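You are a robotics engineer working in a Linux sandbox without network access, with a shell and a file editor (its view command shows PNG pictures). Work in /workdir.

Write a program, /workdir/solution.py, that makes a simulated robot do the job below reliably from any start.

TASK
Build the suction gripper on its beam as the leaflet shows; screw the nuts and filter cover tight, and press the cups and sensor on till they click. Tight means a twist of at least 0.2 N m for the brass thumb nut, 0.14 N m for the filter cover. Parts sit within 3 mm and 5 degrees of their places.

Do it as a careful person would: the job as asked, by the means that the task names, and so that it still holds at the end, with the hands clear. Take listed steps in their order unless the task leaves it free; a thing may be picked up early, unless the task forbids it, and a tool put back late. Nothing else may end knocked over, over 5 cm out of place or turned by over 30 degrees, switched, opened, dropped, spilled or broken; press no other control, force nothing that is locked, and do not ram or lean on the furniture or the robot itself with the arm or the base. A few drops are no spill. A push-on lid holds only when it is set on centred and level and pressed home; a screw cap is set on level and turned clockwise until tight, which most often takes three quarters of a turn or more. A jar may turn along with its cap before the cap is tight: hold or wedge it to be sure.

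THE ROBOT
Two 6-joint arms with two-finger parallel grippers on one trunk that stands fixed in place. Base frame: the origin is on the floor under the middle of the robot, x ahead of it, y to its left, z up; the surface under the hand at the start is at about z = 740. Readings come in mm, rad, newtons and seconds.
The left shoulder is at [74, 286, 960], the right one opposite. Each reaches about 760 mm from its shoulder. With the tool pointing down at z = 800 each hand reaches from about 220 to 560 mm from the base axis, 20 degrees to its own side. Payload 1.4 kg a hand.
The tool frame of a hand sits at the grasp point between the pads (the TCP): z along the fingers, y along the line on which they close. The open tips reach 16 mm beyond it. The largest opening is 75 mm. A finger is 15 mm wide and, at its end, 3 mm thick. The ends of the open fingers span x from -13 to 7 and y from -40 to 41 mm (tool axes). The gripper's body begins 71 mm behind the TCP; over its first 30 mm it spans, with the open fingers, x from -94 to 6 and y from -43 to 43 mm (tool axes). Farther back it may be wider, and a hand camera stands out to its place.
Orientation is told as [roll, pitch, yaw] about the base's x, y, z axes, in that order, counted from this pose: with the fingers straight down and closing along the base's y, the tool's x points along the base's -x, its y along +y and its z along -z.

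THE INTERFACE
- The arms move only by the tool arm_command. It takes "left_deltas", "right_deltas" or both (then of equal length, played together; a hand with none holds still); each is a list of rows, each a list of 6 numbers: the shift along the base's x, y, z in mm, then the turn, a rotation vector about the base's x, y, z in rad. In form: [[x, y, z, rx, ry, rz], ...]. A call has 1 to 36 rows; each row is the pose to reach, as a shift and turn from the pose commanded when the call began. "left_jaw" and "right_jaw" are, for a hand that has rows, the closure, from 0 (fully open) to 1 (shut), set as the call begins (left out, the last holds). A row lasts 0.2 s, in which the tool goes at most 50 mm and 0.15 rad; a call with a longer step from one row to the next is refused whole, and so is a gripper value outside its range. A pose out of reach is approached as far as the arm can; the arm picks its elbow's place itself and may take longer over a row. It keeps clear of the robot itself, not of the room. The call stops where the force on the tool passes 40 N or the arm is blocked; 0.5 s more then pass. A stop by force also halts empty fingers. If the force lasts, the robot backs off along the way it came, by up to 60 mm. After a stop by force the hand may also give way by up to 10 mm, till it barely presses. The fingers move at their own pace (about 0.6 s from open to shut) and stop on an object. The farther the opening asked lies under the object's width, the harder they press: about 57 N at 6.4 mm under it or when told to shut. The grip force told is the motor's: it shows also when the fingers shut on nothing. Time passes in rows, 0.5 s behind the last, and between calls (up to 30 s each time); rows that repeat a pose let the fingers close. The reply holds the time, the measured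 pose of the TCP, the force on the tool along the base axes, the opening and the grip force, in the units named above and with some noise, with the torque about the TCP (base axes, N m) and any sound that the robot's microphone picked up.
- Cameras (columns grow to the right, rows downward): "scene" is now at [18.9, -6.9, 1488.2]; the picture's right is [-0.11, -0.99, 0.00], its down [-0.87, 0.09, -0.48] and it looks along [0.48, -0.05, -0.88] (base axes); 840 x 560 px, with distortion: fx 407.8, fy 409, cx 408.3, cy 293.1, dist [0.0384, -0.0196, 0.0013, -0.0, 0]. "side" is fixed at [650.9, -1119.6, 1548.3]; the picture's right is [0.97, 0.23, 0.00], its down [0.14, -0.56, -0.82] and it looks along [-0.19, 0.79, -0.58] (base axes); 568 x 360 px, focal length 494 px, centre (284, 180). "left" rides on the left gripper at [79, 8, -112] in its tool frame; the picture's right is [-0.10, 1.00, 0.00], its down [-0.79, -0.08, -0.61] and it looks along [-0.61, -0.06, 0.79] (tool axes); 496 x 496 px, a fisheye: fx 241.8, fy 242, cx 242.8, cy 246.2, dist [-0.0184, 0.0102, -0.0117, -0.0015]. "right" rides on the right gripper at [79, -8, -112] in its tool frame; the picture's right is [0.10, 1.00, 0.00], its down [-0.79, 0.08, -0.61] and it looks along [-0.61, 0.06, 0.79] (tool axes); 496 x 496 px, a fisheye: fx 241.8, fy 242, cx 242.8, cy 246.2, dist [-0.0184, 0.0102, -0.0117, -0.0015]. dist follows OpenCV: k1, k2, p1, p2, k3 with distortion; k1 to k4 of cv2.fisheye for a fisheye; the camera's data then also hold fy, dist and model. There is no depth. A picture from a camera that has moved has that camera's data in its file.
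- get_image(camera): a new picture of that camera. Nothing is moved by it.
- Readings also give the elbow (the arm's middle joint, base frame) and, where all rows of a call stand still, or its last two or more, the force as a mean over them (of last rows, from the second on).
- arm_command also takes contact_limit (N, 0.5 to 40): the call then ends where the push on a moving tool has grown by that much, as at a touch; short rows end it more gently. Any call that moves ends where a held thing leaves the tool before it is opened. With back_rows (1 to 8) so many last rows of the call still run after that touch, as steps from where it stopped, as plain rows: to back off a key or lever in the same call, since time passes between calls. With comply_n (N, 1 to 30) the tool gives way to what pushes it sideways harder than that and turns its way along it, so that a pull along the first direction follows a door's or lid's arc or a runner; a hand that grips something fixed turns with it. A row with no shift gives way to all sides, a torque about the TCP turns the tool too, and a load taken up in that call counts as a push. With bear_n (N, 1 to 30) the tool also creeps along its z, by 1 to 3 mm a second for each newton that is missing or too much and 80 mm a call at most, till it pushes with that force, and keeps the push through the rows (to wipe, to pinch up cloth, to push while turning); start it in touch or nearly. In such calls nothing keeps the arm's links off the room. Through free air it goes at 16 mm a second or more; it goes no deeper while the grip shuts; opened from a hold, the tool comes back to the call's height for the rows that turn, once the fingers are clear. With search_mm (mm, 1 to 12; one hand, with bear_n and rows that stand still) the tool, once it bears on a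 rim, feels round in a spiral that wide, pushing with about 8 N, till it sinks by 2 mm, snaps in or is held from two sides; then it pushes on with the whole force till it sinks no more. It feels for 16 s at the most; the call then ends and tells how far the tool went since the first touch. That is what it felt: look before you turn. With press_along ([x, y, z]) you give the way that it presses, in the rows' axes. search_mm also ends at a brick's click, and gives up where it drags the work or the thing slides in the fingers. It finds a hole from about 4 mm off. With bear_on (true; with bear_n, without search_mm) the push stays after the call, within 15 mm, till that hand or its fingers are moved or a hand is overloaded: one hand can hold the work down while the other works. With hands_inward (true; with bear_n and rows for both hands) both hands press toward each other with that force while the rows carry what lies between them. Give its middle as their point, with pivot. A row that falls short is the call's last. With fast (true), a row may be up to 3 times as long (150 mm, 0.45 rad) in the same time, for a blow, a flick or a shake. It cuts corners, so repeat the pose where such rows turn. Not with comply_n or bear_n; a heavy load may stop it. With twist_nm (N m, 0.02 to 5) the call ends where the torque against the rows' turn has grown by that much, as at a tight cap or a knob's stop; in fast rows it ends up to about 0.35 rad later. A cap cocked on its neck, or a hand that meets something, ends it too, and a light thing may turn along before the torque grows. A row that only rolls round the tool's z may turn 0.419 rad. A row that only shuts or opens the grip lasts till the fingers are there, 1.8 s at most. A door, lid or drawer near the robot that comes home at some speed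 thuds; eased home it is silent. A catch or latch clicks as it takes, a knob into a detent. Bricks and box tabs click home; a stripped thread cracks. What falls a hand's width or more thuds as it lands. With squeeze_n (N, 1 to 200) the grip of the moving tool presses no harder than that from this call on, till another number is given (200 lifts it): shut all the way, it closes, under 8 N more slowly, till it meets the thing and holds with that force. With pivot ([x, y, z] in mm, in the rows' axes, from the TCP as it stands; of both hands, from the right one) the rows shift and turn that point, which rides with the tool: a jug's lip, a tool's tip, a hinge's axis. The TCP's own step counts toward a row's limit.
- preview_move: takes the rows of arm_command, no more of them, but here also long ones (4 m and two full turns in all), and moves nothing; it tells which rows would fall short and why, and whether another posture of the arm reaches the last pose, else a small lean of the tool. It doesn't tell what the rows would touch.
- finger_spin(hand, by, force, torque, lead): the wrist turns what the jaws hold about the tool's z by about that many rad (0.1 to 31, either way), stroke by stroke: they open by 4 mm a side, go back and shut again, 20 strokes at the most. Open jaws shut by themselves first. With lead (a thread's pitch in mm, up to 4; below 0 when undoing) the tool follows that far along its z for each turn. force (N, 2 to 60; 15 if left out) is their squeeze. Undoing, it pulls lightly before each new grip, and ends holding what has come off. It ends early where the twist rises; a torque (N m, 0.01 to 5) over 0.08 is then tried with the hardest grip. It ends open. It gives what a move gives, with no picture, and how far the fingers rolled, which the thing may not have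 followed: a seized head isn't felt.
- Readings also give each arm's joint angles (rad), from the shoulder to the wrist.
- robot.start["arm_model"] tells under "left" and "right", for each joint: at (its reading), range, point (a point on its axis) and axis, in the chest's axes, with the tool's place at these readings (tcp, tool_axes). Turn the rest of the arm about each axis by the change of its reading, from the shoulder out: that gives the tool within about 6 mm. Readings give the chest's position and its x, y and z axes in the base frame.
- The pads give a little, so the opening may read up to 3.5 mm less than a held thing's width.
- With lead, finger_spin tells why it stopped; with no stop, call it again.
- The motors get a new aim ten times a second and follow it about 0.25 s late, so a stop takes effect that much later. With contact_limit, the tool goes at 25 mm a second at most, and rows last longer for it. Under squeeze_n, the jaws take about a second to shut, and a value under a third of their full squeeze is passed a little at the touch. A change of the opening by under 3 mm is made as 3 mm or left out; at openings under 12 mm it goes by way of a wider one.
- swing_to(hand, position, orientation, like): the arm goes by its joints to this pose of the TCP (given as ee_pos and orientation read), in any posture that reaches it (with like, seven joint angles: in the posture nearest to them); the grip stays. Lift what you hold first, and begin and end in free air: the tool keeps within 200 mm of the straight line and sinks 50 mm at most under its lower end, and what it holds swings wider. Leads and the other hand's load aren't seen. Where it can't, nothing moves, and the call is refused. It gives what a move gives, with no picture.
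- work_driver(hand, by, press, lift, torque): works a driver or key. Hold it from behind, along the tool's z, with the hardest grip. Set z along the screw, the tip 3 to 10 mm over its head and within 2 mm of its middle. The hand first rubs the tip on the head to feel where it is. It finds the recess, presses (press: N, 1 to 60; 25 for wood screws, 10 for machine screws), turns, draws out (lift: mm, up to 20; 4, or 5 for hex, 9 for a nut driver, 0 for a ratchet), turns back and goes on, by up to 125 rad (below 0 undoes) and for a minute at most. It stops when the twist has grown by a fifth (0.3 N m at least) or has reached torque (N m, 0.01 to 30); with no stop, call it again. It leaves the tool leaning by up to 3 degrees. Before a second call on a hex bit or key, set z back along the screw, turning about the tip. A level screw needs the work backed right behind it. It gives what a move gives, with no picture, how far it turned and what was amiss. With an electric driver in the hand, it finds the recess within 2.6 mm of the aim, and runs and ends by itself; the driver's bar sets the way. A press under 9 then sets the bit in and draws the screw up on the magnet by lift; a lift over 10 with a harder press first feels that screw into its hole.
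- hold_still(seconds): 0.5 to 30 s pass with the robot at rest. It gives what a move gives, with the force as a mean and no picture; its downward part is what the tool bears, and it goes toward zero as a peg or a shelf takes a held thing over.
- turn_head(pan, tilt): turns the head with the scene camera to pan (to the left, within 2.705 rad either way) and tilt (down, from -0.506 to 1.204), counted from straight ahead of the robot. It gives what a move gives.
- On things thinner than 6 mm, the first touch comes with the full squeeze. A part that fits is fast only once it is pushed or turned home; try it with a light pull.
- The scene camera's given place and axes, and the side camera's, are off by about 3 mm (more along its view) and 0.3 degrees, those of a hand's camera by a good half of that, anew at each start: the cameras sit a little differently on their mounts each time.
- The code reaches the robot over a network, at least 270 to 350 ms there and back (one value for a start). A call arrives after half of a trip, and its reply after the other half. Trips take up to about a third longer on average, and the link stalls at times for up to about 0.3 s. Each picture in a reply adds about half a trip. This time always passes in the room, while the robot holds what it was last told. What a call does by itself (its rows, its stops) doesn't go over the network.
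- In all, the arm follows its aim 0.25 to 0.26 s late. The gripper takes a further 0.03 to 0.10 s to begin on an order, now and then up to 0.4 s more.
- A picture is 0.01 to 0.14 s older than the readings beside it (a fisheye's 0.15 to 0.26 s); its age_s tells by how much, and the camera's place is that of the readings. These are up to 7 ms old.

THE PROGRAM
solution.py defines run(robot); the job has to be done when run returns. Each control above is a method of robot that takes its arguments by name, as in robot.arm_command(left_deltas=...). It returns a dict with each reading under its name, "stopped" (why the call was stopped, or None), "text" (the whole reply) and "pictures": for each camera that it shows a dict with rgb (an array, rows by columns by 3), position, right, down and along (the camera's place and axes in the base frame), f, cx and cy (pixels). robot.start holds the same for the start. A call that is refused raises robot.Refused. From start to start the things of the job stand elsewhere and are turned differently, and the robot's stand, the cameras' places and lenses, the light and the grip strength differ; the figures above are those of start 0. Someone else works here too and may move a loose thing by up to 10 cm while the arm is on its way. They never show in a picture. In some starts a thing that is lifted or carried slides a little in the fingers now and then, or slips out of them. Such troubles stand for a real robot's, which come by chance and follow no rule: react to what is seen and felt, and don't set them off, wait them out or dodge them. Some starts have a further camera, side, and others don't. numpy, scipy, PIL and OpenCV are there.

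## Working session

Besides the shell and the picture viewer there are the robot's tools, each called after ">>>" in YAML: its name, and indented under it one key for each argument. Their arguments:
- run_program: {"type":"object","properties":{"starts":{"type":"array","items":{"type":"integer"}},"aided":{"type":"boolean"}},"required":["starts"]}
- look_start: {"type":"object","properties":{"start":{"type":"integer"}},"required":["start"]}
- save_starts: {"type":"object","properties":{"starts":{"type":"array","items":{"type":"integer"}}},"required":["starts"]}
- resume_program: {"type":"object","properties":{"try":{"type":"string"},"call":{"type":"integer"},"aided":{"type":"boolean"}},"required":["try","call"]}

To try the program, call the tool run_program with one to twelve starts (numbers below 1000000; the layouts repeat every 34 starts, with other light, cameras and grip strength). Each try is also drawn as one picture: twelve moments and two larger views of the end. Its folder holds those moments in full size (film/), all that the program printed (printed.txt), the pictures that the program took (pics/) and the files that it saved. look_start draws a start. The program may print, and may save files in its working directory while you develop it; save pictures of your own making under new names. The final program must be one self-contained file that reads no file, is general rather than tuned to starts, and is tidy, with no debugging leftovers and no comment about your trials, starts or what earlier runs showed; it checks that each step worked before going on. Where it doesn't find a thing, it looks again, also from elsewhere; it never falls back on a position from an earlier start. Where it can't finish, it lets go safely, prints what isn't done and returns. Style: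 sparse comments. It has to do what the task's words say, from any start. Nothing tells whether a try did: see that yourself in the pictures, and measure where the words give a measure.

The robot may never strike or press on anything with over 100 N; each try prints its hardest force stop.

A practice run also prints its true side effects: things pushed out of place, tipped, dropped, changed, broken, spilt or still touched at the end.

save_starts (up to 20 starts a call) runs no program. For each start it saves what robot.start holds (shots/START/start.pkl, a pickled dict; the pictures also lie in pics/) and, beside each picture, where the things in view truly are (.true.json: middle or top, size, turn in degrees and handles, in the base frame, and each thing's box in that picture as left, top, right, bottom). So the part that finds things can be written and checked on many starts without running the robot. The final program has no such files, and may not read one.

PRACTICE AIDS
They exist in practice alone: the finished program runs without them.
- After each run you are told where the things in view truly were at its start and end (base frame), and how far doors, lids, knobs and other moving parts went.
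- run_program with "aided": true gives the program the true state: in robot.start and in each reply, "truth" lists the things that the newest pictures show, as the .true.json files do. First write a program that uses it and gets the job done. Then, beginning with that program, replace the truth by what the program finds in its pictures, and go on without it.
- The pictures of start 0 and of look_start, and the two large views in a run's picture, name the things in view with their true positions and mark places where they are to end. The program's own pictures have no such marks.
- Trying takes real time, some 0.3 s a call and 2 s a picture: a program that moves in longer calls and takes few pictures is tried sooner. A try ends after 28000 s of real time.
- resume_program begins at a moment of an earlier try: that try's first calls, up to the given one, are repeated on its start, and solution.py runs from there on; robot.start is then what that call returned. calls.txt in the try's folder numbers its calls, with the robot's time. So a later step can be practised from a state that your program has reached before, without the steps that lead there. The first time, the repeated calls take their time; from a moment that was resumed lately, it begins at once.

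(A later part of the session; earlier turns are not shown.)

```bash
cd /workdir; cat src/20_models.py src/30_arm.py
```

```text
# ---------------------------------------------------------------- the things

BEAM_TOP = 44.0
STUDS = (-138.0, -46.0, 46.0, 138.0)
STUD_TOP = 68.5
FILTER_Y, FILTER_SEAT, FILTER_PIN = -198.2, 54.8, 69.2
SENSOR_Y, SENSOR_PIN = 198.0, 53.5
BAR_FOOT, BAR_TOP = 9.4, 21.4
NIPPLE_Y, NIPPLE_FOOT, NIPPLE_TOP = 56.3, 39.0, 47.0
PLATE_TOP, LEAFLET_SLOPE = 8.0, rad(60)


def lathe(paint, profile, xy=(0, 0)):
    return [Cone(paint, xy, z0, z1, r0, r1) for (z0, r0), (z1, r1) in zip(profile, profile[1:]) if z1 > z0]


def spot(paint, z, r, xy=(0, 0)):
    return Cone(paint, xy, z - 0.05, z + 0.05, r)


def beam_shape():
    solids = [Box("alu", (-15, 15), (-220, 220), (14.4, BEAM_TOP)), Box("jig", (-26, 26), (-236.2, 236.2), (0, 5.5))]
    for s in (-1, 1):
        solids.append(Box("jig", (-19.9, 19.9), (s * 220.5, s * 232.2), (5.5, 24)))
        solids += [Box("jig", (u * 15.5, u * 25.1), (s * 80.2, s * 104.5), (5.5, 28)) for u in (-1, 1)]
        solids.append(Cone("steel", (0, SENSOR_Y + 10 * s), BEAM_TOP, SENSOR_PIN, 2.5))
    solids += [Cone("steel", (0, y), BEAM_TOP, STUD_TOP, 3) for y in STUDS] + [Box("steel", (15, 28), (-16, 16), (23, 35))]
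    solids += lathe("black", [(BEAM_TOP, 14.3), (48.5, 14.3), (48.5, 11.1), (FILTER_SEAT, 11.1)], (0, FILTER_Y))
    return Shape(solids + [Cone("brass", (0, FILTER_Y), FILTER_SEAT, FILTER_PIN, 3.25)])


def cross_arm_shape():
    solids = [Box("blue", (-11, 11), (-70, 70), (BAR_FOOT, BAR_TOP)), spot("black", BAR_TOP, 2.95)]
    for s in (-1, 1):
        xy = (0, s * NIPPLE_Y)
        solids += [Box("blue", (-10.9, 10.9), (s * 16, s * 21), (0, BAR_FOOT)), Cone("brass", xy, BAR_TOP, 24.8, 6.35),
                   Cone("steel", xy, 24.8, NIPPLE_FOOT, 5.3), Cone("brass", xy, NIPPLE_FOOT, NIPPLE_TOP, 2.85)]
    return Shape(solids)


def plate_shape(width, length, xs, ys):
    slab = Box("plate", (-width / 2, width / 2), (-length / 2, length / 2), (0, PLATE_TOP))
    return Shape([slab] + [Cone("steel", xy, PLATE_TOP, 17, 2.2) for xy in itertools.product(xs, ys)])


BEAM = beam_shape()
PLATES = [plate_shape(86, 180, (-23, 23), (-69, -23, 23, 69)), plate_shape(95, 95, (-28, 28), (-28, 28)),
          plate_shape(56, 110, [0], (-31, 31))]
LEAFLET = Shape([Box("paper", (x, x + 10), (-211, 211), (-2, 0)) for x in range(0, 300, 10)])
SHAPES = {
    "cross arm": cross_arm_shape(),
    "nut": Shape(lathe("brass", [(0, 6.5), (5.9, 6.5), (5.9, 12.75), (14.1, 12.75)]) + [spot("black", 14.1, 2.95)]),
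    "cup": Shape(lathe("red", [(0, 7.2), (8.2, 7.2), (12.65, 10.8), (16.4, 7.45), (23, 11.4)])),
    "filter": Shape(lathe("white", [(0, 8.0), (22, 8.0)]) + [spot("jig", z, 4.4) for z in (0, 22)]),
    "cover": Shape(lathe("cover", [(0, 15.75), (12.75, 15.75), (12.75, 14.8), (33.4, 14.8), (35.45, 12.85)])),
    "sensor": Shape([Box("yellow", (-9, 9), (-16.9, 16.9), (0, 29.8))]
                    + [spot("lens", 30.0, 4.6, (0, y)) for y in (-7.3, 7.3)]
                    + [spot("bore", 0.0, 2.6, (0, y)) for y in (-10, 10)]),
}
NEEDED = {"cross arm": 4, "nut": 4, "cup": 8, "filter": 1, "cover": 1, "sensor": 1}
ROUND = ("nut", "cup", "filter", "cover")


class Part(Body):
    def __init__(self, kind, T):
        super().__init__(SHAPES[kind], T)
        self.kind = kind

    @property
    def upright(self):
        return tilt_of(self.T) < 0.2


# ---------------------------------------------------------------- an arm

FLEX = np.array([0, 1.2, -2.0, 10.0, 0, 0]) * 1e-3          # rad per N m, between reading and link
BACKLASH = np.array([3.3, 1.7, 0.3, 1.4, 3.3, 2.5]) * 1e-3
STIFFNESS = np.array([80.0, 80.0, 80.0, 10.0, 10.0, 10.0])  # N m per rad
# What is learnt of an arm: joint offsets, their local drift, its base's shift against the beam, its camera's turn.
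ERROR_SPREAD = np.r_[rad([1.7, 1.0, 1.0, 2.8, 1.6, 3.6]), np.array([1.5, 2, 2, 3, 2.5, 2.5]) * 1e-3, 6, 6, 1.5, [0.003] * 3]
LEAD_SPREAD = np.array([3.0, 4.0, 5.0, 8.0, 7.0, 6.0]) * 1e-3
PULSE_GAIN = np.array([0.6, 0.7, 0.6, 0.45, 0.45, 0.5])
PULSE_NOISE = np.array([1.5, 3.0, 4.0, 2.0, 1.5, 2.0]) * 1e-3

# Outline of the open right gripper as its camera sees it: segments in tool axes.
GRIPPER_OUTLINE = np.array([
    [11.4, 56.2, -57.3, 10.1, 42.6, -20.8], [9.7, 41.3, -15.8, 7.9, 38.7, 8.7], [-4.4, 36.5, 13.6, -43.9, 36.3, -43.2],
    [4.7, 37.4, 14.7, -1.1, 37.5, 15.3], [-21.2, 51.8, -69.5, 15.2, 52.4, -69.0], [9.7, -44.0, -20.6, 12.0, -55.9, -55.2],
    [7.6, -39.5, 8.6, 9.3, -42.7, -15.9], [-35.1, -36.9, -32.9, -1.3, -35.8, 9.4], [11.9, -56.1, -58.0, 12.9, -55.4, -73.3],
    [2.2, 18.7, -72.2, 1.2, -0.8, -71.8], [9.3, -6.3, -66.0, 9.3, -24.2, -66.0], [-4.6, -2.0, -67.4, -4.6, -1.7, -60.4],
]).reshape(-1, 2, 3)

# A finger from its inner face outward: (z, x from, x to, thickness).
FINGER = np.array([(16, -3, 7, 2), (8, -8, 8, 3), (-20, -28, 10, 6.5), (-48, -47, 11.5, 15), (-58, -75, 12, 19),
                   (-72, -94, 13, 19)], float)


def gripper_hulls(opening):
    """Convex pieces of the gripper, in tool axes."""
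    hulls = [corners((13, -94), (-46, 46), (-65, -100)), corners((-10, -75), (-32, 32), (-100, -200))]
    for s in (-1, 1):
        rings = [corners((x0, x1), s * (opening / 2 + np.array([0, thick])), [z]) for z, x0, x1, thick in FINGER]
        hulls += [np.vstack(pair) for pair in zip(rings, rings[1:])]
    return hulls


def nominal_mount(side):
    along = unit([-0.6117, 0.0594 * side, 0.7888])
    right = np.array([0.0976 * side, 0.9952, 0])
    right = unit(right - along * (along @ right))
    return pose(np.c_[right, np.cross(along, right), along], [78.5, -7.8 * side, -112.3])


def blend(A, B, t):
    """Pose between A and B; a tool that closes level keeps doing so."""
    turn = wrap(yaw_of(B) - yaw_of(A))
    rest = logm((rz(turn) @ A[:3, :3]).T @ B[:3, :3])
    return pose(rz(turn * t) @ A[:3, :3] @ expm(rest * t), A[:3, 3] * (1 - t) + B[:3, 3] * t)


class Arm:
    """Moves one arm by its true pose, working against the friction of each joint."""

    def __init__(self, robot, name):
        self.robot, self.name = robot, name
        self.errors, self.doubt = np.zeros(18), np.diag(ERROR_SPREAD**2)
        self.play, self.seat = np.zeros(6), nominal_mount(SIDE[name])
        self.lead_trim, self.pulse_trim = np.zeros((2, 6)), np.zeros((2, 6))
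        self.travel = np.zeros(6)
        self.q = self.joints(robot.start)
        self.take(robot.start)
        self.lead_doubt = np.diag(np.r_[np.zeros(6), LEAD_SPREAD, LEAD_SPREAD]**2)
        self.reset_aim(0.5)

    def reset_aim(self, spread, strain=0.0):
        """Takes the measured pose for the commanded one, with so many mm of doubt."""
        self.aim = forward(self.name, self.q + strain)
        self.lead_doubt[:6], self.lead_doubt[:, :6] = 0, 0
        self.lead_doubt[:6, :6] = np.diag(spread * np.repeat([1, 0.004], 3))**2

    def joints(self, reply):
        return np.delete(reply[self.name + "_joint angles"], 2)

    def take(self, reply):
        q = self.joints(reply)
        self.play = np.clip(self.play + (q - self.q) / BACKLASH, -1, 1)
        self.travel += abs(q - self.q)
        self.q, self.reply = q, reply
        self.opening = reply[self.name + "_opening"]
        self.force = np.array(reply.get(self.name + "_mean force", reply[self.name + "_contact_force"]))
        self.load = jacobian(self.name, q).T @ np.r_[1e-3 * self.force, reply[self.name + "_torque"]]

    @property
    def offset(self):
        return self.errors[:6] + self.errors[6:12]

    @property
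    def base(self):
        return self.errors[12:15]

    @property
    def mount(self):
        return self.seat @ pose(expm(self.errors[15:]))

    @property
    def link_angles(self):
        return self.q + self.offset + FLEX * gravity(self.name, self.q) - BACKLASH * self.play

    @property
    def tool(self):
        return shifted(forward(self.name, self.link_angles), self.base)

    def jacobian(self, point):
        return jacobian(self.name, self.link_angles, point - self.base)

    def reading_for(self, T):
        q = inverse(self.name, shifted(T, -self.base))
        return q - self.offset - FLEX * gravity(self.name, q)

    def slack(self, T):
        """How far the nearest joint is from its limit at this pose."""
        q = inverse(self.name, shifted(T, -self.base))
        straight = q[2] - Q_MIN[2]
        q = q - self.offset
        return min((q - Q_MIN).min(), (Q_MAX - q).min(), straight)

    def friction(self, q):
        """Half width of each joint's dead band, and the command offset at its middle."""
        load = gravity(self.name, q)
        band = np.array([6.5, 10, 5, 22, 18, 14]) + np.array([0, 2.3, 2.7, 8, 8, 8]) * abs(load)
        return band * 1e-3, -np.array([0, 0.5, 0.8, 4, 4, 4]) * load * 1e-3

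    def send(self, commands, opening=None, **options):
        """Plays joint commands, one a row."""
        poses = []
        for q in commands:
            T, before = forward(self.name, np.clip(q, Q_MIN + 0.005, Q_MAX - 0.005)), poses[-1] if poses else self.aim
            step = gap(before, T)
            n = int(max(norm(step[:3]) / 49, norm(step[3:]) / 0.145) / (3 if options.get("fast") else 1)) + 1
            poses += [twist(step * (k + 1) / n, before[:3, 3]) @ before for k in range(n)]
        if opening is not None:
            options[self.name + "_jaw"] = float(np.clip(1 - opening / 75, 0, 1))
        for i in range(0, len(poses), 36):
            rows = [gap(self.aim, T).tolist() for T in poses[i:i + 36]]
            reply = self.robot.arm_command(**{self.name + "_deltas": rows}, **options)
            self.take(reply)
            if reply["stopped"]:
                self.reset_aim(4.0)
                break
            if any("out of reach" in key for key in reply):
                self.reset_aim(6.0, -self.load / STIFFNESS)
                raise Trouble(f"the {self.name} arm fell short")
            self.aim = poses[i:i + 36][-1]
        return reply

    def rest_command(self):
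        return self.q + self.friction(self.q)[1]

    def commands_for(self, poses):
        """Commands that lead each joint by its friction, the readings they should give and the ways they end in."""
        commands, way, last = [], np.zeros(6), self.q - BACKLASH * self.play
        for T in poses:
            q = self.reading_for(T)
            way = np.clip(way + (q - last) / 0.002, -1, 1)
            band, sag = self.friction(q)
            lead = band + np.where(way > 0, *self.lead_trim)
            commands.append(q + sag + way * (lead + BACKLASH))
            last = q
        return commands, last + way * BACKLASH, way

    def route(self, targets, speed):
        """Poses a row apart through the targets, easing in and out."""
        poses = [self.tool] + list(targets)
        steps = [gap(a, b) for a, b in zip(poses, poses[1:])]
        knots = np.cumsum([0] + [max(norm(s[:3]), 330 * norm(s[3:]), 1e-3) for s in steps])
        n = int(knots[-1] / (0.2 * speed) * 1.3) + 2
        t = np.arange(1, n + 1) / n
        places = np.interp((t - 0.3 * np.sin(2 * np.pi * t) / (2 * np.pi)) * knots[-1], knots, np.arange(len(knots)))
        spans = np.minimum(places.astype(int), len(steps) - 1)
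        return [blend(poses[k], poses[k + 1], u - k) for k, u in zip(spans, places)]

    def glide(self, *targets, speed=200, opening=None, free=True):
        before = self.q
        commands, goal, way = self.commands_for(self.route(targets, speed))
        reply = self.send(commands + commands[-1:] * 2 + [goal + self.friction(goal)[1]], opening)
        if reply["stopped"]:
            raise Trouble(f"the {self.name} arm was stopped: {reply['stopped']}")
        if free:
            self.learn(goal, way * (abs(goal - before) > 0.02) * (abs(way) > 0.9))

    def learn(self, goal, way):
        """Kalman update of the commanded pose and the leads from where the moved joints came to rest."""
        R, moved = self.aim[:3, :3], way != 0
        turn = np.eye(6)
        turn[3:, 3:] = R
        H = np.c_[np.linalg.solve(jacobian(self.name, self.q), turn), np.diag(way > 0) * -1, np.diag(way < 0)][moved]
        P = self.lead_doubt + np.diag(np.r_[np.zeros(6), LEAD_SPREAD, LEAD_SPREAD] * 0.15)**2
        S = H @ P @ H.T + np.diag(LEAD_SPREAD[moved] * 0.5)**2
        limit = 3 * np.sqrt(np.diag(S))
        K = P @ H.T @ np.linalg.inv(S)
        x, self.lead_doubt = K @ np.clip((self.q - goal)[moved], -limit, limit), P - K @ H @ P
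        self.aim = pose(R @ expm(x[3:6]), self.aim[:3, 3] + x[:3])
        self.lead_trim = self.lead_trim + x[6:].reshape(2, 6)

    def nudge(self, step):
        """Moves joints by a few mrad with one short pulse of the command."""
        way, before = np.sign(step), self.q
        step = step + BACKLASH * (way - self.play) * abs(way)
        band, sag = self.friction(before)
        kick = way * (1.55 * band + np.where(way > 0, *self.pulse_trim)) + step / PULSE_GAIN
        rest = before + sag
        self.send([rest, rest + kick, rest], fast=True)
        learn = 0.6 * np.clip((step - self.q + before) * way, -0.006, 0.006) / PULSE_GAIN
        self.pulse_trim = np.clip(self.pulse_trim + learn * np.array([way > 0, way < 0]), -0.02, 0.03)

    def settle(self, target, tolerance=(1.0, 1.0, 1.0, 0.02), point=(0, 0, 0), tries=6):
        """Brings a point of the tool within the tolerance (x, y, z, turn) of where the target pose has it."""
        weight = 1 / np.r_[tolerance[:3], [tolerance[3]] * 3]
        here = pose(None, point)
        for attempt in range(tries + 1):
            error = gap(self.tool @ here, target @ here) * weight
            if abs(error).max() < 1 or attempt == tries:
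                return abs(error).max()
            J = self.jacobian(apply(self.tool, point)) * weight[:, None]
            plans = []
            for use in map(np.array, itertools.product((0, 1), repeat=6)):
                step = np.linalg.solve((J * use).T @ (J * use) + np.eye(6) * 0.03**-2, (J * use).T @ error)
                noise = (PULSE_NOISE + 0.15 * abs(step)) * use
                plans.append((norm(error - J @ step)**2 + 0.4 * norm(J * noise)**2, step * use))
            cost, step = min(plans, key=lambda plan: plan[0])
            if cost > norm(error)**2 - 0.3:
                return abs(error).max()
            if abs(step).max() > 0.025:
                self.glide(target, speed=60)
            else:
                self.nudge(step)

    def effort(self, point, force, torque=(0, 0, 0)):
        """Command offset that makes the soft joints push at a point, N and N m."""
        return self.jacobian(point).T @ np.r_[1e-3 * np.asarray(force), torque] / STIFFNESS

    def grip(self, opening, rows=3, **options):
        self.send([self.rest_command()] * rows, opening, **options)

    def picture(self):
        keep = np.ones(18)
        keep[6:12] = np.exp(-self.travel.sum() / 1.5 - 0.15 * np.minimum(self.travel / 0.005, 1))
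        self.errors, self.travel = self.errors * keep, np.zeros(6)
        self.doubt = self.doubt * np.outer(keep, keep) + np.diag(ERROR_SPREAD**2 * (1 - keep**2))
        view = View(self.robot.get_image(camera=self.name)["pictures"][self.name], self.tool @ self.mount)
        for hull in gripper_hulls(self.opening):
            view.hide(apply(self.tool, hull))
        return view

    def sensitivity(self, view):
        """How the arm's errors move things in its picture, and the spread of that twist about the camera."""
        G = np.zeros((6, 18))
        G[:, :6] = G[:, 6:12] = -self.jacobian(view.eye)
        G[:3, 12:15], G[3:, 15:] = -np.eye(3), -view.C[:3, :3]
        return G, G @ self.doubt @ G.T + np.diag([0.3] * 3 + [0.0007] * 3)**2

    def correct(self, view, G, S, fit):
        self.errors = self.errors + self.doubt @ G.T @ np.linalg.solve(S, fit.x)
        view.C = self.tool @ self.mount

    def calibrate(self, view, marks, others):
        """Kalman update of the arm's errors from the marks in its picture. Returns the fit's score."""
        G, S = self.sensitivity(view)
        if np.sqrt(np.diag(S)[3:].max()) > 0.012:
            best, random = Fit(np.zeros(6), view.eye), np.random.default_rng(0)
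            for k in range(50):
                start = random.multivariate_normal(np.zeros(6), S) * (k > 0)
                fit = view.fit(marks, others, S, (16, 12, 8, 6, 4, 3, 2, 2), view.eye, start)
                best = fit if fit.score * fit.count > best.score * best.count else best
                if best.score > (0.75 if k < 8 else 0.62):
                    break
            if best.score < 0.5 or best.count < 150:
                return 0.0
            self.correct(view, G, S, best)
            G, S = self.sensitivity(view)
        fit = view.fit(marks, others, S, (6, 4, 3, 2, 2), view.eye)
        if fit.score < 0.45 or fit.count < 80:
            return 0.0
        self.correct(view, G, S, fit)
        W, PG = np.linalg.inv(S), self.doubt @ G.T
        self.doubt = self.doubt - PG @ (W - W @ np.linalg.solve(fit.info + W, W)) @ PG.T
        self.doubt = (self.doubt + self.doubt.T) / 2
        return fit.score

    def seat_camera(self, view):
        """Finds how the camera sits on its mount from the outline of the open fingers."""
        side, t = SIDE[self.name], np.linspace(0, 1, 10)[:, None]
        ends = GRIPPER_OUTLINE * [1, side, 1]
        P = (ends[:, :1] * (1 - t) + ends[:, 1:] * t).reshape(-1, 3)
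        G = np.repeat(unit(ends[:, 1] - ends[:, 0]), 10, 0) * side
        sigma, x = np.array([2.0] * 3 + [0.003] * 3), np.zeros(6)

        def seat(x):
            return nominal_mount(side) @ pose(expm(x[3:]), x[:3])

        for reach in (10, 7, 4, 3, 2, 2):
            uv, n = view.lens.across(inv(seat(x)), P, G)
            offset, quality = match(view.image, uv, n, np.full((len(P), 3), 1 / 240), reach)
            J = np.stack([((view.lens.project(apply(inv(seat(x + e)), P)) - uv) * n).sum(1) / e.sum()
                          for e in np.diag(sigma * 1e-3)], 1)
            dx = np.zeros(6)
            for _ in range(4):
                w = quality / (1 + ((offset - J @ dx) / max(0.3 * reach, 0.5))**2)**2
                dx = np.linalg.solve((J.T * w) @ J + np.diag(sigma**-2), (J.T * w) @ offset - x / sigma**2)
            x = x + dx
        return np.mean((quality > 0) & (abs(offset - J @ dx) < 0.7)), seat(x)


def find_beam(view):
    """Searches a picture from a fixed camera for the beam. Returns the score and the body."""
    P, G, gauges, weight = view.outline(*(lambda b: (b, [b]))(Body(BEAM, pose(None, (540, 0, TABLE)))))
    keep = np.random.default_rng(0).random(len(P)) < weight * 500 / max(weight.sum(), 1)
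    P, G, gauges = P[keep] - (540, 0, TABLE), G[keep], gauges[keep]
    if len(P) < 50:
        return 0.0, None
    image, ys, guesses = cv2.GaussianBlur(view.image, (0, 0), 1.0), np.arange(-120, 121, 6), []
    for yaw, x in itertools.product(rad([-4, -2, 0, 2, 4]), range(380, 720, 3)):
        n = view.lens.across(inv(view.C) @ pose(rz(yaw), (x, 0, TABLE)), P, G)[1]
        uv = view.project(P @ rz(yaw).T + np.c_[0 * ys + x, ys, 0 * ys + TABLE][:, None])
        merit = np.clip(((sample(image, uv + 2 * n) - sample(image, uv - 2 * n)) * gauges).sum(2), -0.3, 0.7).mean(1)
        guesses.append((merit.max(), x, ys[merit.argmax()], yaw))
    found = []
    for _, x, y, yaw in sorted(guesses)[-4:]:
        beam = Body(BEAM, pose(rz(yaw), (x, y, TABLE)))
        fit = view.fit([beam], [], [10, 10, 3, 0.004, 0.004, 0.02], (4, 3, 2, 2, 2))
        T = fit.D @ beam.T
        found.append((fit.score, Body(BEAM, pose(rz(yaw_of(T)), (T[0, 3], T[1, 3], TABLE)))))
    return max(found, key=lambda f: f[0])
```

```bash
cd /workdir; cat src/40_world.py; cat exp/common.py
```

```text
# ---------------------------------------------------------------- the table

CELL = 2.5
GRID = np.stack(np.meshgrid(np.arange(100, 1020, CELL), np.arange(-620, 620, CELL), indexing="ij"), -1)
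OTHER, WOOD, GREY, GOLD, RED, BLUE = range(6)
KINDS_BY_TINT = {BLUE: ["cross arm"], GOLD: ["nut", "sensor"], RED: ["cup"], GREY: ["cover", "filter"]}
TILTS = {"nut": (45, 90, 135), "cup": (80,), "filter": (90,), "cover": (90,)}


def cells(X):
    ij = np.clip(np.round((X[..., :2] - GRID[0, 0]) / CELL).astype(int), 0, np.array(GRID.shape[:2]) - 1)
    return ij[..., 0], ij[..., 1]


def disc(radius):
    n = int(radius / CELL + 0.5)
    return (np.hypot(*np.mgrid[-n:n + 1, -n:n + 1]) * CELL <= radius + 0.5).astype(np.uint8)


def tint_of(colour):
    r, g, b = np.moveaxis(colour, -1, 0)
    rules = [(r > 1.6 * g + 4, RED), (b > 1.5 * r + 6, BLUE), ((g > 1.6 * b + 4) & (r > g), GOLD),
             (b > 0.84 * r, GREY), (g > 70, WOOD)]
    return np.select(*zip(*rules), OTHER).astype(np.uint8)


class Level:
    """What some views show at each cell of a level, apart from the bodies already known."""

    def __init__(self, views, height, area, known, top):
        self.views, self.area = views, area
        self.points = np.c_[GRID[area], np.full(area.sum(), TABLE + height)]
        self.tints, self.greens, self.weights = [], [], []
        for view in views:
            uv = np.zeros(GRID.shape)
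            uv[area] = view.project(self.points)
            colour = sample(view.image, uv)[area]
            self.tints.append(tint_of(colour))
            self.greens.append(colour[:, 1].copy())
            D = self.points - view.eye
            far, ground = norm(D, axis=1), self.points - D * (height - 1) / D[:, 2:]
            self.weights.append(view.shows(self.points) * np.minimum(280 / far, 1.4)**3 * (far < 560) * top[cells(ground)])
        self.doubt = 0.02 + 0.12 * sum(self.weights)
        self.explain(known)

    def explain(self, bodies):
        for view, tints, greens, weights in zip(self.views, self.tints, self.greens, self.weights):
            k = np.flatnonzero(weights)
            D = self.points[k] - view.eye
            depth, colour, who = cast(bodies, view.eye, unit(D))
            k, far, depth, colour = (a[who != -1] for a in (k, norm(D, axis=1), depth, colour))
            alike = (tints[k] != GREY) | ((greens[k] > 0.58 * colour[:, 1]) & (greens[k] < 1.25 * colour[:, 1]))
            weights[k[(depth < far) | ((tint_of(colour) == tints[k]) & alike)]] = 0

    def share(self, tint):
        votes = np.zeros(self.area.shape, np.float32)
        votes[self.area] = sum(w * (t == tint) for t, w in zip(self.tints, self.weights)) / (sum(self.weights) + self.doubt)
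        return votes


def find_rectangle(votes, width, length, yaws, rim=8):
    """The rectangle that stands out best from its rim: how well, and its pose on the table."""
    n = int((np.hypot(width, length) / 2 + rim) / CELL) + 1
    spots, best = np.moveaxis(np.mgrid[-n:n + 1, -n:n + 1], 0, -1) * CELL, (-1, None)
    for yaw in yaws:
        out = (abs(spots @ rz(yaw)[:2, :2]) - [width / 2, length / 2]).max(-1)
        inner = np.clip(0.5 - out / CELL, 0, 1)
        ring = np.clip(0.5 - (out - rim) / CELL, 0, 1) - inner
        merit = cv2.filter2D(votes, -1, inner / inner.sum() - 0.7 * ring / ring.sum(), borderType=cv2.BORDER_CONSTANT)
        ij = np.unravel_index(merit.argmax(), merit.shape)
        if merit[ij] > best[0]:
            best = merit[ij], pose(rz(yaw), (*GRID[ij], TABLE))
    return best


def draw(heights, body):
    """Raises a height map to the top of each of the body's solids."""
    for solid in body.shape.solids:
        X = apply(body.T, solid.hull)
        lo, hi = cells(X.min(0) - CELL), cells(X.max(0) + CELL)
        patch = heights[lo[0]:hi[0] + 1, lo[1]:hi[1] + 1]
        outline = cv2.convexHull(np.round((X[:, :2] - GRID[lo])[:, ::-1] / CELL * 16).astype(np.int32))
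        inside = cv2.fillConvexPoly(np.zeros(patch.shape, np.uint8), outline, 1, shift=4) > 0
        patch[inside] = np.maximum(patch[inside], X[:, 2].max())


class World:
    def __init__(self, beam):
        self.beam, self.plates, self.leaflet = beam, [], []
        self.loose, self.fitted = [], []
        self.top = np.ones(GRID.shape[:2], bool)

    def bodies(self, *without):
        return [b for b in [self.beam] + self.plates + self.leaflet + self.loose + self.fitted if b not in without]

    def missing(self, kind):
        return NEEDED[kind] - sum(p.kind == kind for p in self.loose + self.fitted)

    def map_table(self, views):
        """Finds the table's top, the leaflet and the plates."""
        everywhere = np.ones(GRID.shape[:2], bool)
        level = Level(views, 1, everywhere, [self.beam], everywhere)
        wood, grey = level.share(WOOD), level.share(GREY)
        _, labels, stats, _ = cv2.connectedComponentsWithStats(cv2.erode((wood > 0.5).astype(np.uint8), disc(4)))
        outline = cv2.findNonZero((labels == 1 + stats[1:, cv2.CC_STAT_AREA].argmax()).astype(np.uint8))
        self.top = cv2.dilate(cv2.fillConvexPoly(np.zeros(wood.shape, np.uint8), cv2.convexHull(outline), 1), disc(4)) > 0
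        foot = np.minimum(np.roll(grey, -2, 0), np.roll(wood, 3, 0)) * (abs(GRID[..., 0] - self.beam.p[0] - 150) < 120)
        merit, T = find_rectangle(foot, 8, 420, rad(np.arange(-20, 20.1, 0.5)))
        note('leaflet',merit,T[:3,3])
        self.leaflet = [Body(LEAFLET, T @ pose(ry(-LEAFLET_SLOPE), (-4, 0, 0)))] if merit > 0.25 else []
        votes, self.plates = Level(views, PLATE_TOP, self.top, [self.beam] + self.leaflet, self.top).share(GREY), []
        for shape in PLATES:
            merit, T = find_rectangle(votes, *np.ptp(shape.hull, axis=0)[:2], rad(np.arange(0, 180, 3)))
            if merit > 0.5:
                plate = Body(shape, T)
                locate(self.best_views(views, plate.centre, 4), plate, self.bodies(), [2, 2, 0.01, 1e-4, 1e-4, 0.03], (4, 3, 2))
                self.plates.append(plate)
                footprint = np.zeros_like(votes)
                draw(footprint, plate)
                votes[footprint > 0] = 0

    def best_views(self, views, point, count, without=None):
        """The nearest views with a free sight of the point, from different sides."""
        ring = point + corners((-12, 12), (-12, 12), (0, 8))
        known, ranked, chosen = self.bodies(without), [], []
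        for view in views:
            far = norm(ring - view.eye, axis=1)
            clear = view.shows(ring) & (cast(known, view.eye, unit(ring - view.eye))[0] > far - 10)
            if clear.mean() > 0.6:
                ranked.append((clear.mean()**2 / far.mean(), view))
        while ranked and len(chosen) < count:
            ranked.sort(key=lambda r: r[0])
            chosen.append(ranked.pop()[1])
            way = unit(chosen[-1].eye - point)
            ranked = [(w * min(1, 0.55 + 0.6 * norm(unit(v.eye - point) - way)), v) for w, v in ranked]
        return chosen

    def resting(self, kind, R, xy):
        """A part turned by R with its middle over xy, on the table or on a plate."""
        shape = SHAPES[kind]
        on_plate = any(p.shape.distance(apply(inv(p.T), [[*xy, TABLE + 4]]))[0] < 0 for p in self.plates)
        z = TABLE + PLATE_TOP * on_plate - (shape.hull @ R[2]).min()
        return Part(kind, pose(R, (*(xy - R[:2] @ shape.centre), z)))

    def guesses(self, kind, xy, yaw, usual):
        """Ways in which a part may rest, each with the spread of its fit."""
        flat, turning, free = [5, 5, 0.01, 1e-4, 1e-4, 1e-4], [5, 5, 0.01, 1e-4, 1e-4, 0.2], [5, 5, 2, 0.15, 0.15, 0.25]
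        ways = [rz(a) for a in np.arange(12) * np.pi / 6]
        if kind == "cross arm":
            turns = [(rz(yaw), turning)] if usual else [(rz(yaw) @ ry(rad(a)), free) for a in (90, -90, 110, -110)]
        elif kind == "sensor":
            faces = (ry(np.pi / 2), np.eye(3)) if usual else (rx(np.pi / 2), rx(np.pi))
            turns = [(R @ face, turning) for face in faces for R in ways[:6 if abs(face[2, 2]) > 0.5 else 12]]
        elif usual:
            turns = [(np.eye(3), flat)]
        else:
            turns = [(R @ ry(rad(a)), free) for a in TILTS[kind] for R in ways] + [(rx(np.pi), flat)] * (kind != "filter")
        return [(self.resting(kind, R, xy), spread) for R, spread in turns]

    def identify(self, views, kinds, xy, yaw=0.0, without=None):
        """The kind and pose that best explain the edges round a spot: score and part."""
        views = self.best_views(views, np.r_[xy, TABLE + 12], 3, without)
        others = [b for b in self.bodies(without) if norm(b.centre[:2] - xy) < b.shape.radius + 150]
        best = (0.0, None)
        for usual in (True, False):
            for kind in kinds if best[0] < 0.7 else ():
                tried = [(locate(views[:1], part, others, spread, (6, 4, 3, 2)), part, spread)
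                         for part, spread in self.guesses(kind, xy, yaw, usual)]
                for _, part, spread in sorted(tried, key=lambda t: -t[0])[:6]:
                    locate(views[::-1], part, others, spread, (4, 3, 2))
                    score = locate(views, part, others, np.minimum(spread, [1, 1, 1, 0.05, 0.05, 0.05]), (3, 2))
                    score -= 0.1 * (not usual) + 0.06 * max(abs(self.support_gap(part, others)) - 1.5, 0)
                    best = max(best, (score, part), key=lambda b: b[0])
        return best

    @staticmethod
    def support_gap(part, others):
        """How far a part floats over what is under and round it; below 0 where it overlaps."""
        X = apply(part.T, np.vstack([part.shape.hull, part.shape.centre]))
        return min([X[:, 2].min() - TABLE] + [b.shape.distance(apply(inv(b.T), X)).min() for b in others])

    def search(self, views):
        """Adds the parts that the views show and that are not yet known."""
        taken = np.zeros(self.top.shape, np.float32)
        for body in self.leaflet:
            draw(taken, body)
        taken = cv2.dilate(taken, disc(6))
        draw(taken, self.beam)
        top = cv2.erode(self.top.astype(np.uint8), disc(3)) > 0
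        area = top & (taken == 0) & (GRID[..., 0] < 860)
        level, found = Level(views, 12, area, self.bodies(), top), []
        for tint in KINDS_BY_TINT:
            found += self.search_level(level, tint)
        if len(views) > 1 and (self.missing("filter") or self.missing("cover")):
            found += self.search_level(Level(views, 22, area, self.bodies(), top), GREY)
        return found

    def search_level(self, level, tint):
        kinds, found = KINDS_BY_TINT[tint], []
        taken, spot = np.zeros(GRID.shape[:2], np.float32), disc(7)
        for part in self.loose:
            draw(taken, part)
        untried = (cv2.dilate(taken, disc(4)) == 0).astype(np.float32)
        for _ in range(NEEDED[kinds[0]] + 5):
            votes = level.share(tint) * untried
            dense = cv2.filter2D(votes, -1, spot / spot.sum())
            if dense.max() < (0.4 if tint == GREY else 0.5) or (tint == GREY and not any(map(self.missing, kinds))):
                break
            if tint == BLUE:
                merit, T = find_rectangle(votes, 22, 140, rad(np.arange(0, 180, 6)))
                xy, yaw = T[:2, 3], yaw_of(T)
                if merit < 0.3:
                    break
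            else:
                xy, yaw = GRID[np.unravel_index(dense.argmax(), dense.shape)], 0.0
                for _ in range(4):
                    w = (votes > 0.6 * dense.max()) * (norm(GRID - xy, axis=-1) < 24) + 1e-12
                    xy = np.tensordot(w, GRID, 2) / w.sum()
            score, part = self.identify(level.views, kinds, xy, yaw)
            note('  blob', kinds, xy, float(dense.max()), score, part and (part.kind, part.centre.round(1), round(np.degrees(tilt_of(part.T)))))
            untried[norm(GRID - xy, axis=-1) < 20] = 0
            if score + 0.4 * dense.max() > 0.62:
                self.loose.append(part)
                found.append(part)
                level.explain([part])
        return found
NAMES={'blue cross arm':'cross arm','white filter element':'filter','brass thumb nut':'nut','red suction cup':'cup'}
GRIP=np.array([1.,0,8])
class J: pass
def setup(robot,hands=('right','left')):
    j=J();j.robot=robot;j.arms={h:Arm(robot,h) for h in SIDE}
    sc,j.beam=find_beam(View(robot.start['pictures']['scene']))
    for a in j.arms.values(): s,a.seat=a.seat_camera(View(robot.start['pictures'][a.name]))
    j.parts=[]
    for t in robot.start['truth']:
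        b=Body(SHAPES[NAMES[t['name']]],pose(rz(rad(t['yaw'])),[*t['centre'][:2],t['foot_top_z'][0]]));b.kind=NAMES[t['name']];j.parts.append(b)
    j.arms['left'].glide(tool_pose((270,330,980),0,0.1));bx,by=j.beam.p[:2]
    for h in hands:
        a=j.arms[h];g=-SIDE[h]
        for p,hd,ln in(((bx-120,g*200,960),0,10),((bx-40,by+g*170,880),-g*.9,25),((bx-30,by+g*170,880),g*.6,25),((bx,by+g*60,880),-g*.5,38)):
            a.glide(tool_pose(p,hd,rad(ln)));look(j,a,'cal')
        park(a)
    return j
def park(a): a.glide(raised(a.tool,max(0,900-a.tool[2,3])),tool_pose((270,-SIDE[a.name]*330,980),0,0.1))
def look(j,a,tag,held=None):
    if held: held[0].T=a.tool@held[1]
    v=a.picture();C=v.C;s=a.calibrate(v,[j.beam],j.parts);note(tag,a.name,s,deg(gap(C@inv(a.mount),v.C@inv(a.mount))))
    if held: held[0].T=a.tool@held[1]
    return v
def rest(j,b): return [j.beam]+[p for p in j.parts if p is not b]
def refit(j,v,b,spread,reaches=(8,5,3,2,2),tag='fit'):
    f=v.fit([b],rest(j,b),spread,reaches);b.T=f.D@b.T
    sd=np.sqrt(np.diag(np.linalg.inv(f.info+np.diag(np.array(spread,float)**-2))))
    note('  ',tag,b.kind,f.score,int(f.count),deg(f.x),'sd',deg(sd),'at',b.p);snap(tag,v,[b,j.beam],j.parts);return f
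def nearest(j,kind,xy): return min((p for p in j.parts if p.kind==kind),key=lambda p:norm(p.p[:2]-xy))
def az(a,p): return np.arctan2(*(p-shoulder(a.name))[1::-1])
def travel(a,T,z=885,**kw):
    a.glide(*[raised(X,max(0,z-X[2,3])) for X in(a.tool,T)],T,**kw)
def pick(j,a,b,h,lean,width,heading=None,**kw):
    def G():
        hd=heading if heading is not None else az(a,b.p) if b.kind!='cross arm' else az(a,b.p)+wrap(yaw_of(b.T)+np.pi/2-az(a,b.p),np.pi)
        return tool_pose(b.p+UP*h,hd,lean)@pose(None,-GRIP)
    travel(a,raised(G(),45),opening=width+16);v=look(j,a,'over')
    refit(j,v,b,[8,8,1.5,.005,.005,.1 if b.kind in('cross arm','sensor') else 1e-4],(12,8,5,3,2,2),'over')
    a.glide(raised(G(),12),speed=80);v=look(j,a,'near');refit(j,v,b,[2,2,1.5,.005,.005,.03 if b.kind in('cross arm','sensor') else 1e-4],tag='near')
    a.glide(G(),speed=50);a.settle(G());note('at grasp',deg(gap(G(),a.tool)))
    a.grip(0,rows=6,**kw);note('closed',a.opening,a.reply[a.name+'_grip_force'],deg(gap(G(),a.tool)))
    hold=inv(a.tool)@b.T;hold[1,3]=0
    a.glide(raised(a.tool,40),speed=80);v=look(j,a,'lifted',(b,hold));refit(j,v,b,[2,2,2,.03,.03,.02 if b.kind in('cross arm','sensor') else 1e-4],tag='held')
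    note('opening',a.opening)
    return inv(a.tool)@b.T
def aim(j,a,b,hold,seat,lift,parent=None,n=3):
    """seat() gives the part's final pose"""
    rnd=b.kind not in('cross arm','sensor')
    def goal(dz):
        S=seat()
        if rnd: T=pose(rz(az(a,S[:3,3])-yaw_of(inv(hold))),S[:3,3])@inv(hold)
        else: T=min((S@pose(rz(k))@inv(hold) for k in(0,np.pi)),key=lambda T:abs(yaw_of(T)))
        return raised(T,dz)
    travel(a,goal(lift+12))
    for k in range(n):
        v=look(j,a,'aim',(b,hold))
        if parent: refit(j,v,parent,[.7,.7,.3,.003,.003,.02],(4,3,2,2),'parent')
        refit(j,v,b,[1,1,1,.02,.02,1e-4 if rnd else .01],(4,3,2,2),'held');hold=inv(a.tool)@b.T
        note('off',b.p-seat()[:3,3])
        if k==0: a.glide(goal(lift+3),speed=40)
        a.settle(goal(lift+3),(.4,.4,1.5,.015),hold[:3,3])
    return hold,goal
def state(a,b,hold,seat,tag):
    note(tag,deg(gap(seat(),a.tool@hold))[:5],'F',a.force,a.reply[a.name+'_torque'],'open',a.opening)
def push(a,T,point,force,rows=4,**kw):
    cmds,goal,way=a.commands_for(a.route([T],30));e=a.effort(point,[0,0,-force])
    return a.send([c+e*(k+1)/len(cmds) for k,c in enumerate(cmds)]+[cmds[-1]+e]*rows,**kw)
def save(j):
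    pickle.dump((j,TAP[0].n),open(f'ck{TAP[0].n}.pkl','wb'));note('checkpoint')
def load(robot,path):
    j,n=pickle.load(open('/workdir/runs/'+path,'rb'));j.robot=robot;robot.n=n
    for a in j.arms.values():
        a.robot=robot
        if int(path[:3])<=24: a.errors[14]+=1.5
        if not hasattr(a,'lead_doubt'): a.lead_doubt=np.diag(np.r_[[.5]*3,[.002]*3,LEAD_SPREAD*.5,LEAD_SPREAD*.5]**2)
    for p in j.parts: p.shape=SHAPES[p.kind]
    j.beam.shape=BEAM
    for p in j.parts:
        if p.p[2]>770 and int(path[:3])<=24: p.T=raised(p.T,1.5)
    return j
def reading_dir(a,point,d):
    dq=np.linalg.solve(a.jacobian(point),np.r_[d,0,0,0])
    return unit((jacobian(a.name,a.q)@dq)[:3])
def text(r): note('TEXT',' | '.join(l for l in r['text'].split('\n') if not l.startswith(('chest','head','truth')) )[:1500])
def search(a,b,force=10,mm=4):
    return a.send([a.rest_command()]*3,bear_n=force,search_mm=mm,press_along=reading_dir(a,b.p,-UP).tolist())
def arc(a,T,centre,angle,down=0,speed=1.0,**kw):
    n=int(abs(angle)/(0.2*speed*0.65))+2;t=np.arange(1,n+1)/n;t=t-0.3*np.sin(2*np.pi*t)/(2*np.pi)
    poses=[turned(T,angle*u,centre) for u in t]
    cmds,goal,way=a.commands_for(poses)
    e=[jacobian(a.name,c+a.offset,centre-a.base).T@np.r_[0,0,-down*1e-3,0,0,0]/STIFFNESS for c in cmds]
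    cmds=[c+x for c,x in zip(cmds,e)]
    return a.send(cmds+cmds[-1:]*2,**kw),poses[-1]

def dip(a,point,depth,force,rows=4):
    band,sag=a.friction(a.q);J=a.jacobian(point);c=a.q+sag
    c1=c.copy();c1[1]+=band[1]+a.lead_trim[0,1]
    c2=c1+a.effort(point,[0,0,-force])*[0,1,0,0,0,0];c2[1]+=depth/-J[2,1]
    return a.send([c1+(c2-c1)*k/rows for k in range(1,rows+1)]+[c2]*2)
def wiggle(a,point,depth,force,amp,turns=3,per=8,start=.4):
    band,sag=a.friction(a.q);J=a.jacobian(point);c=a.q+sag
    c1=c.copy();c1[1]+=band[1]+a.lead_trim[0,1]
    c2=c1.copy();c2[1]+=depth/-J[2,1]
    c3=c+a.effort(point,[0,0,-force])
    rows=[c1+(c2-c1)*k/3 for k in(1,2,3)]+[c2+(c3-c2)*k/3 for k in(1,2,3)]
    n=turns*per
    for k in range(n):
        r=amp*(start+(1-start)*k/n);t=2*np.pi*k/per
        rows.append(c3+a.effort(point,[r*np.cos(t),r*np.sin(t),0]))
    return a.send(rows+[c3]*3,fast=True)
def twirl(a,T,point,depth,force,angles,step=.1):
    """j2 dip, then turn about the vertical through the point while pressing"""
    band,sag=a.friction(a.q);J=a.jacobian(point);c=a.q+sag
    c1=c.copy();c1[1]+=band[1]+a.lead_trim[0,1]
    c2=c1.copy();c2[1]+=depth/-J[2,1]
    rows=[c1+(c2-c1)*k/3 for k in(1,2,3,3)]
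    A=np.r_[0,angles];path=np.concatenate([np.linspace(u,v,int(abs(v-u)/step)+2)[1:] for u,v in zip(A,A[1:])])
    cmds,goal,way=a.commands_for([turned(T,x,point) for x in path])
    cmds=[c+jacobian(a.name,c+a.offset,point-a.base).T@np.r_[0,0,-force*1e-3,0,0,0]/STIFFNESS for c in cmds]
    return a.send(rows+cmds+cmds[-1:],fast=True)
def stroke(a,T,centre,angle,opening,wait,down=0,step=.13,**kw):
    n=int(abs(angle)/step)+2;t=np.arange(1,n+1)/n;t=t-0.2*np.sin(2*np.pi*t)/(2*np.pi)
    cmds,goal,way=a.commands_for([turned(T,angle*u,centre) for u in t])
    cmds=[c+jacobian(a.name,c+a.offset,centre-a.base).T@np.r_[0,0,-down*1e-3,0,0,0]/STIFFNESS for c in cmds]
    return a.send([a.rest_command()]*wait+cmds+cmds[-1:]+[goal+a.friction(goal)[1]],opening,fast=True,**kw)

def probe(j,a,b,hold,T0,seat,top,offs=((0,0),(-2,0),(2,0),(-4,0),(4,0),(-1,1.7),(-1,-1.7)),F=3,angles=(.3,0,.35,.15),drop=3):
    R=rz(yaw_of(T0))
    def st(tag): note(tag,((a.tool@hold)[:3,3]-seat()[:3,3])@R,'tilt',np.degrees((a.tool@hold)[:2,2]),'F',a.force@R,a.opening)
    for k,off in enumerate(offs):
        T=shifted(T0,R@[off[0]+.4,off[1],top+1.7])
        if k: a.glide(raised(T,1),speed=60)
        a.settle(T,(.3,.3,.8,.02),hold[:3,3],tries=5);st('hover')
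        twirl(a,shifted(T0,R@[off[0],off[1],top]),(a.tool@hold)[:3,3],2,F,list(angles));st(' twirl')
        if (a.tool@hold)[2,3]-seat()[2,3]<top-drop: return st
        a.glide(raised(a.tool,5),speed=30,free=False)
    raise Trouble('not in')
def press(a,p,forces,st,**kw):
    c=a.rest_command()
    for F in forces:
        r=a.send([c+a.effort(p,[0,0,-F])]*4,**kw);st(f'press {F}')
        if r['stopped']: break

def cov_ray(v,p,along,across,turn):
    d=unit(p-v.eye);S=np.zeros((6,6));S[:3,:3]=across**2*np.eye(3)+(along**2-across**2)*np.outer(d,d);S[3:,3:]=np.diag(turn)**2;return S
def refit2(j,v,b,S,reaches=(5,3,2,2),tag='fit'):
    f=v.fit([b],rest(j,b),S,reaches);b.T=f.D@b.T
    note('  ',tag,b.kind,f.score,int(f.count),deg(f.x),'at',b.p);snap(tag,v,[b,j.beam],j.parts);return f
def pick2(j,a,b,h,lean,width,heading=None,**kw):
    def G():
        hd=heading if heading is not None else az(a,b.p) if b.kind!='cross arm' else az(a,b.p)+wrap(yaw_of(b.T)+np.pi/2-az(a,b.p),np.pi)
        return tool_pose(b.p+UP*h,hd,lean)@pose(None,-GRIP)
    yaw=b.kind in('cross arm','sensor')
    travel(a,raised(G(),45),opening=width+16);v=look(j,a,'over')
    refit(j,v,b,[8,8,.01,1e-4,1e-4,.1 if yaw else 1e-4],(12,8,5,3,2,2),'over')
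    a.glide(raised(G(),12),speed=80);v=look(j,a,'near');refit(j,v,b,[2,2,.01,1e-4,1e-4,.03 if yaw else 1e-4],tag='near')
    f=v.fit([b],rest(j,b),[3,3,3,1e-4,1e-4,1e-4],(3,2,2));note('   free z',f.x[:3])
    a.glide(G(),speed=50);a.settle(G());note('at grasp',deg(gap(G(),a.tool)))
    a.grip(0,rows=kw.pop('rows',6),**kw);note('closed',a.opening,a.reply[a.name+'_grip_force'],deg(gap(G(),a.tool)))
    if not yaw: b.T=pose(rz(yaw_of(a.tool)),b.p)
    if b.kind=='cup': b.squash=(a.opening+.8)/22.8
    hold=inv(a.tool)@b.T;hold[1,3]=0
    a.glide(raised(a.tool,40),speed=80);note('opening',a.opening)
    return hold
def aim2(j,a,b,hold,seat,lift,parent=None,n=2):
    rnd=b.kind not in('cross arm','sensor')
    def goal(dz):
        S=seat()
        if rnd: T=pose(rz(az(a,S[:3,3])-yaw_of(inv(hold))),S[:3,3])@inv(hold)
        else: T=min((S@pose(rz(k))@inv(hold) for k in(0,np.pi)),key=lambda T:abs(yaw_of(T)))
        return raised(T,dz)
    travel(a,goal(lift+12));hold0=hold
    for k in range(n):
        v=look(j,a,'aim',(b,hold0))
        if parent: refit(j,v,parent,[.3,.3,.1,.003,.003,.03],(4,3,2,2),'parent')
        f=v.fit([b],rest(j,b),[3,3,3,.02,.02,.02],(4,3,2,2));note('   free',deg(f.x))
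        refit2(j,v,b,cov_ray(v,b.p,.05,1.5,[.02,.02,1e-4 if rnd else .02]),(5,3,2,2),'held');hold=inv(a.tool)@b.T
        note('off',b.p-seat()[:3,3])
        if k==0: a.glide(goal(lift+3),speed=40)
    return hold,goal
def true_of(robot,b):
    T=[t for t in robot.truth or [] if norm(np.array(t['centre'][:2])-b.p[:2])<15 and NAMES.get(t['name'])==b.kind]
    return [(t['centre'],t['tilt'],t['yaw'],t['foot_top_z']) for t in T]
```

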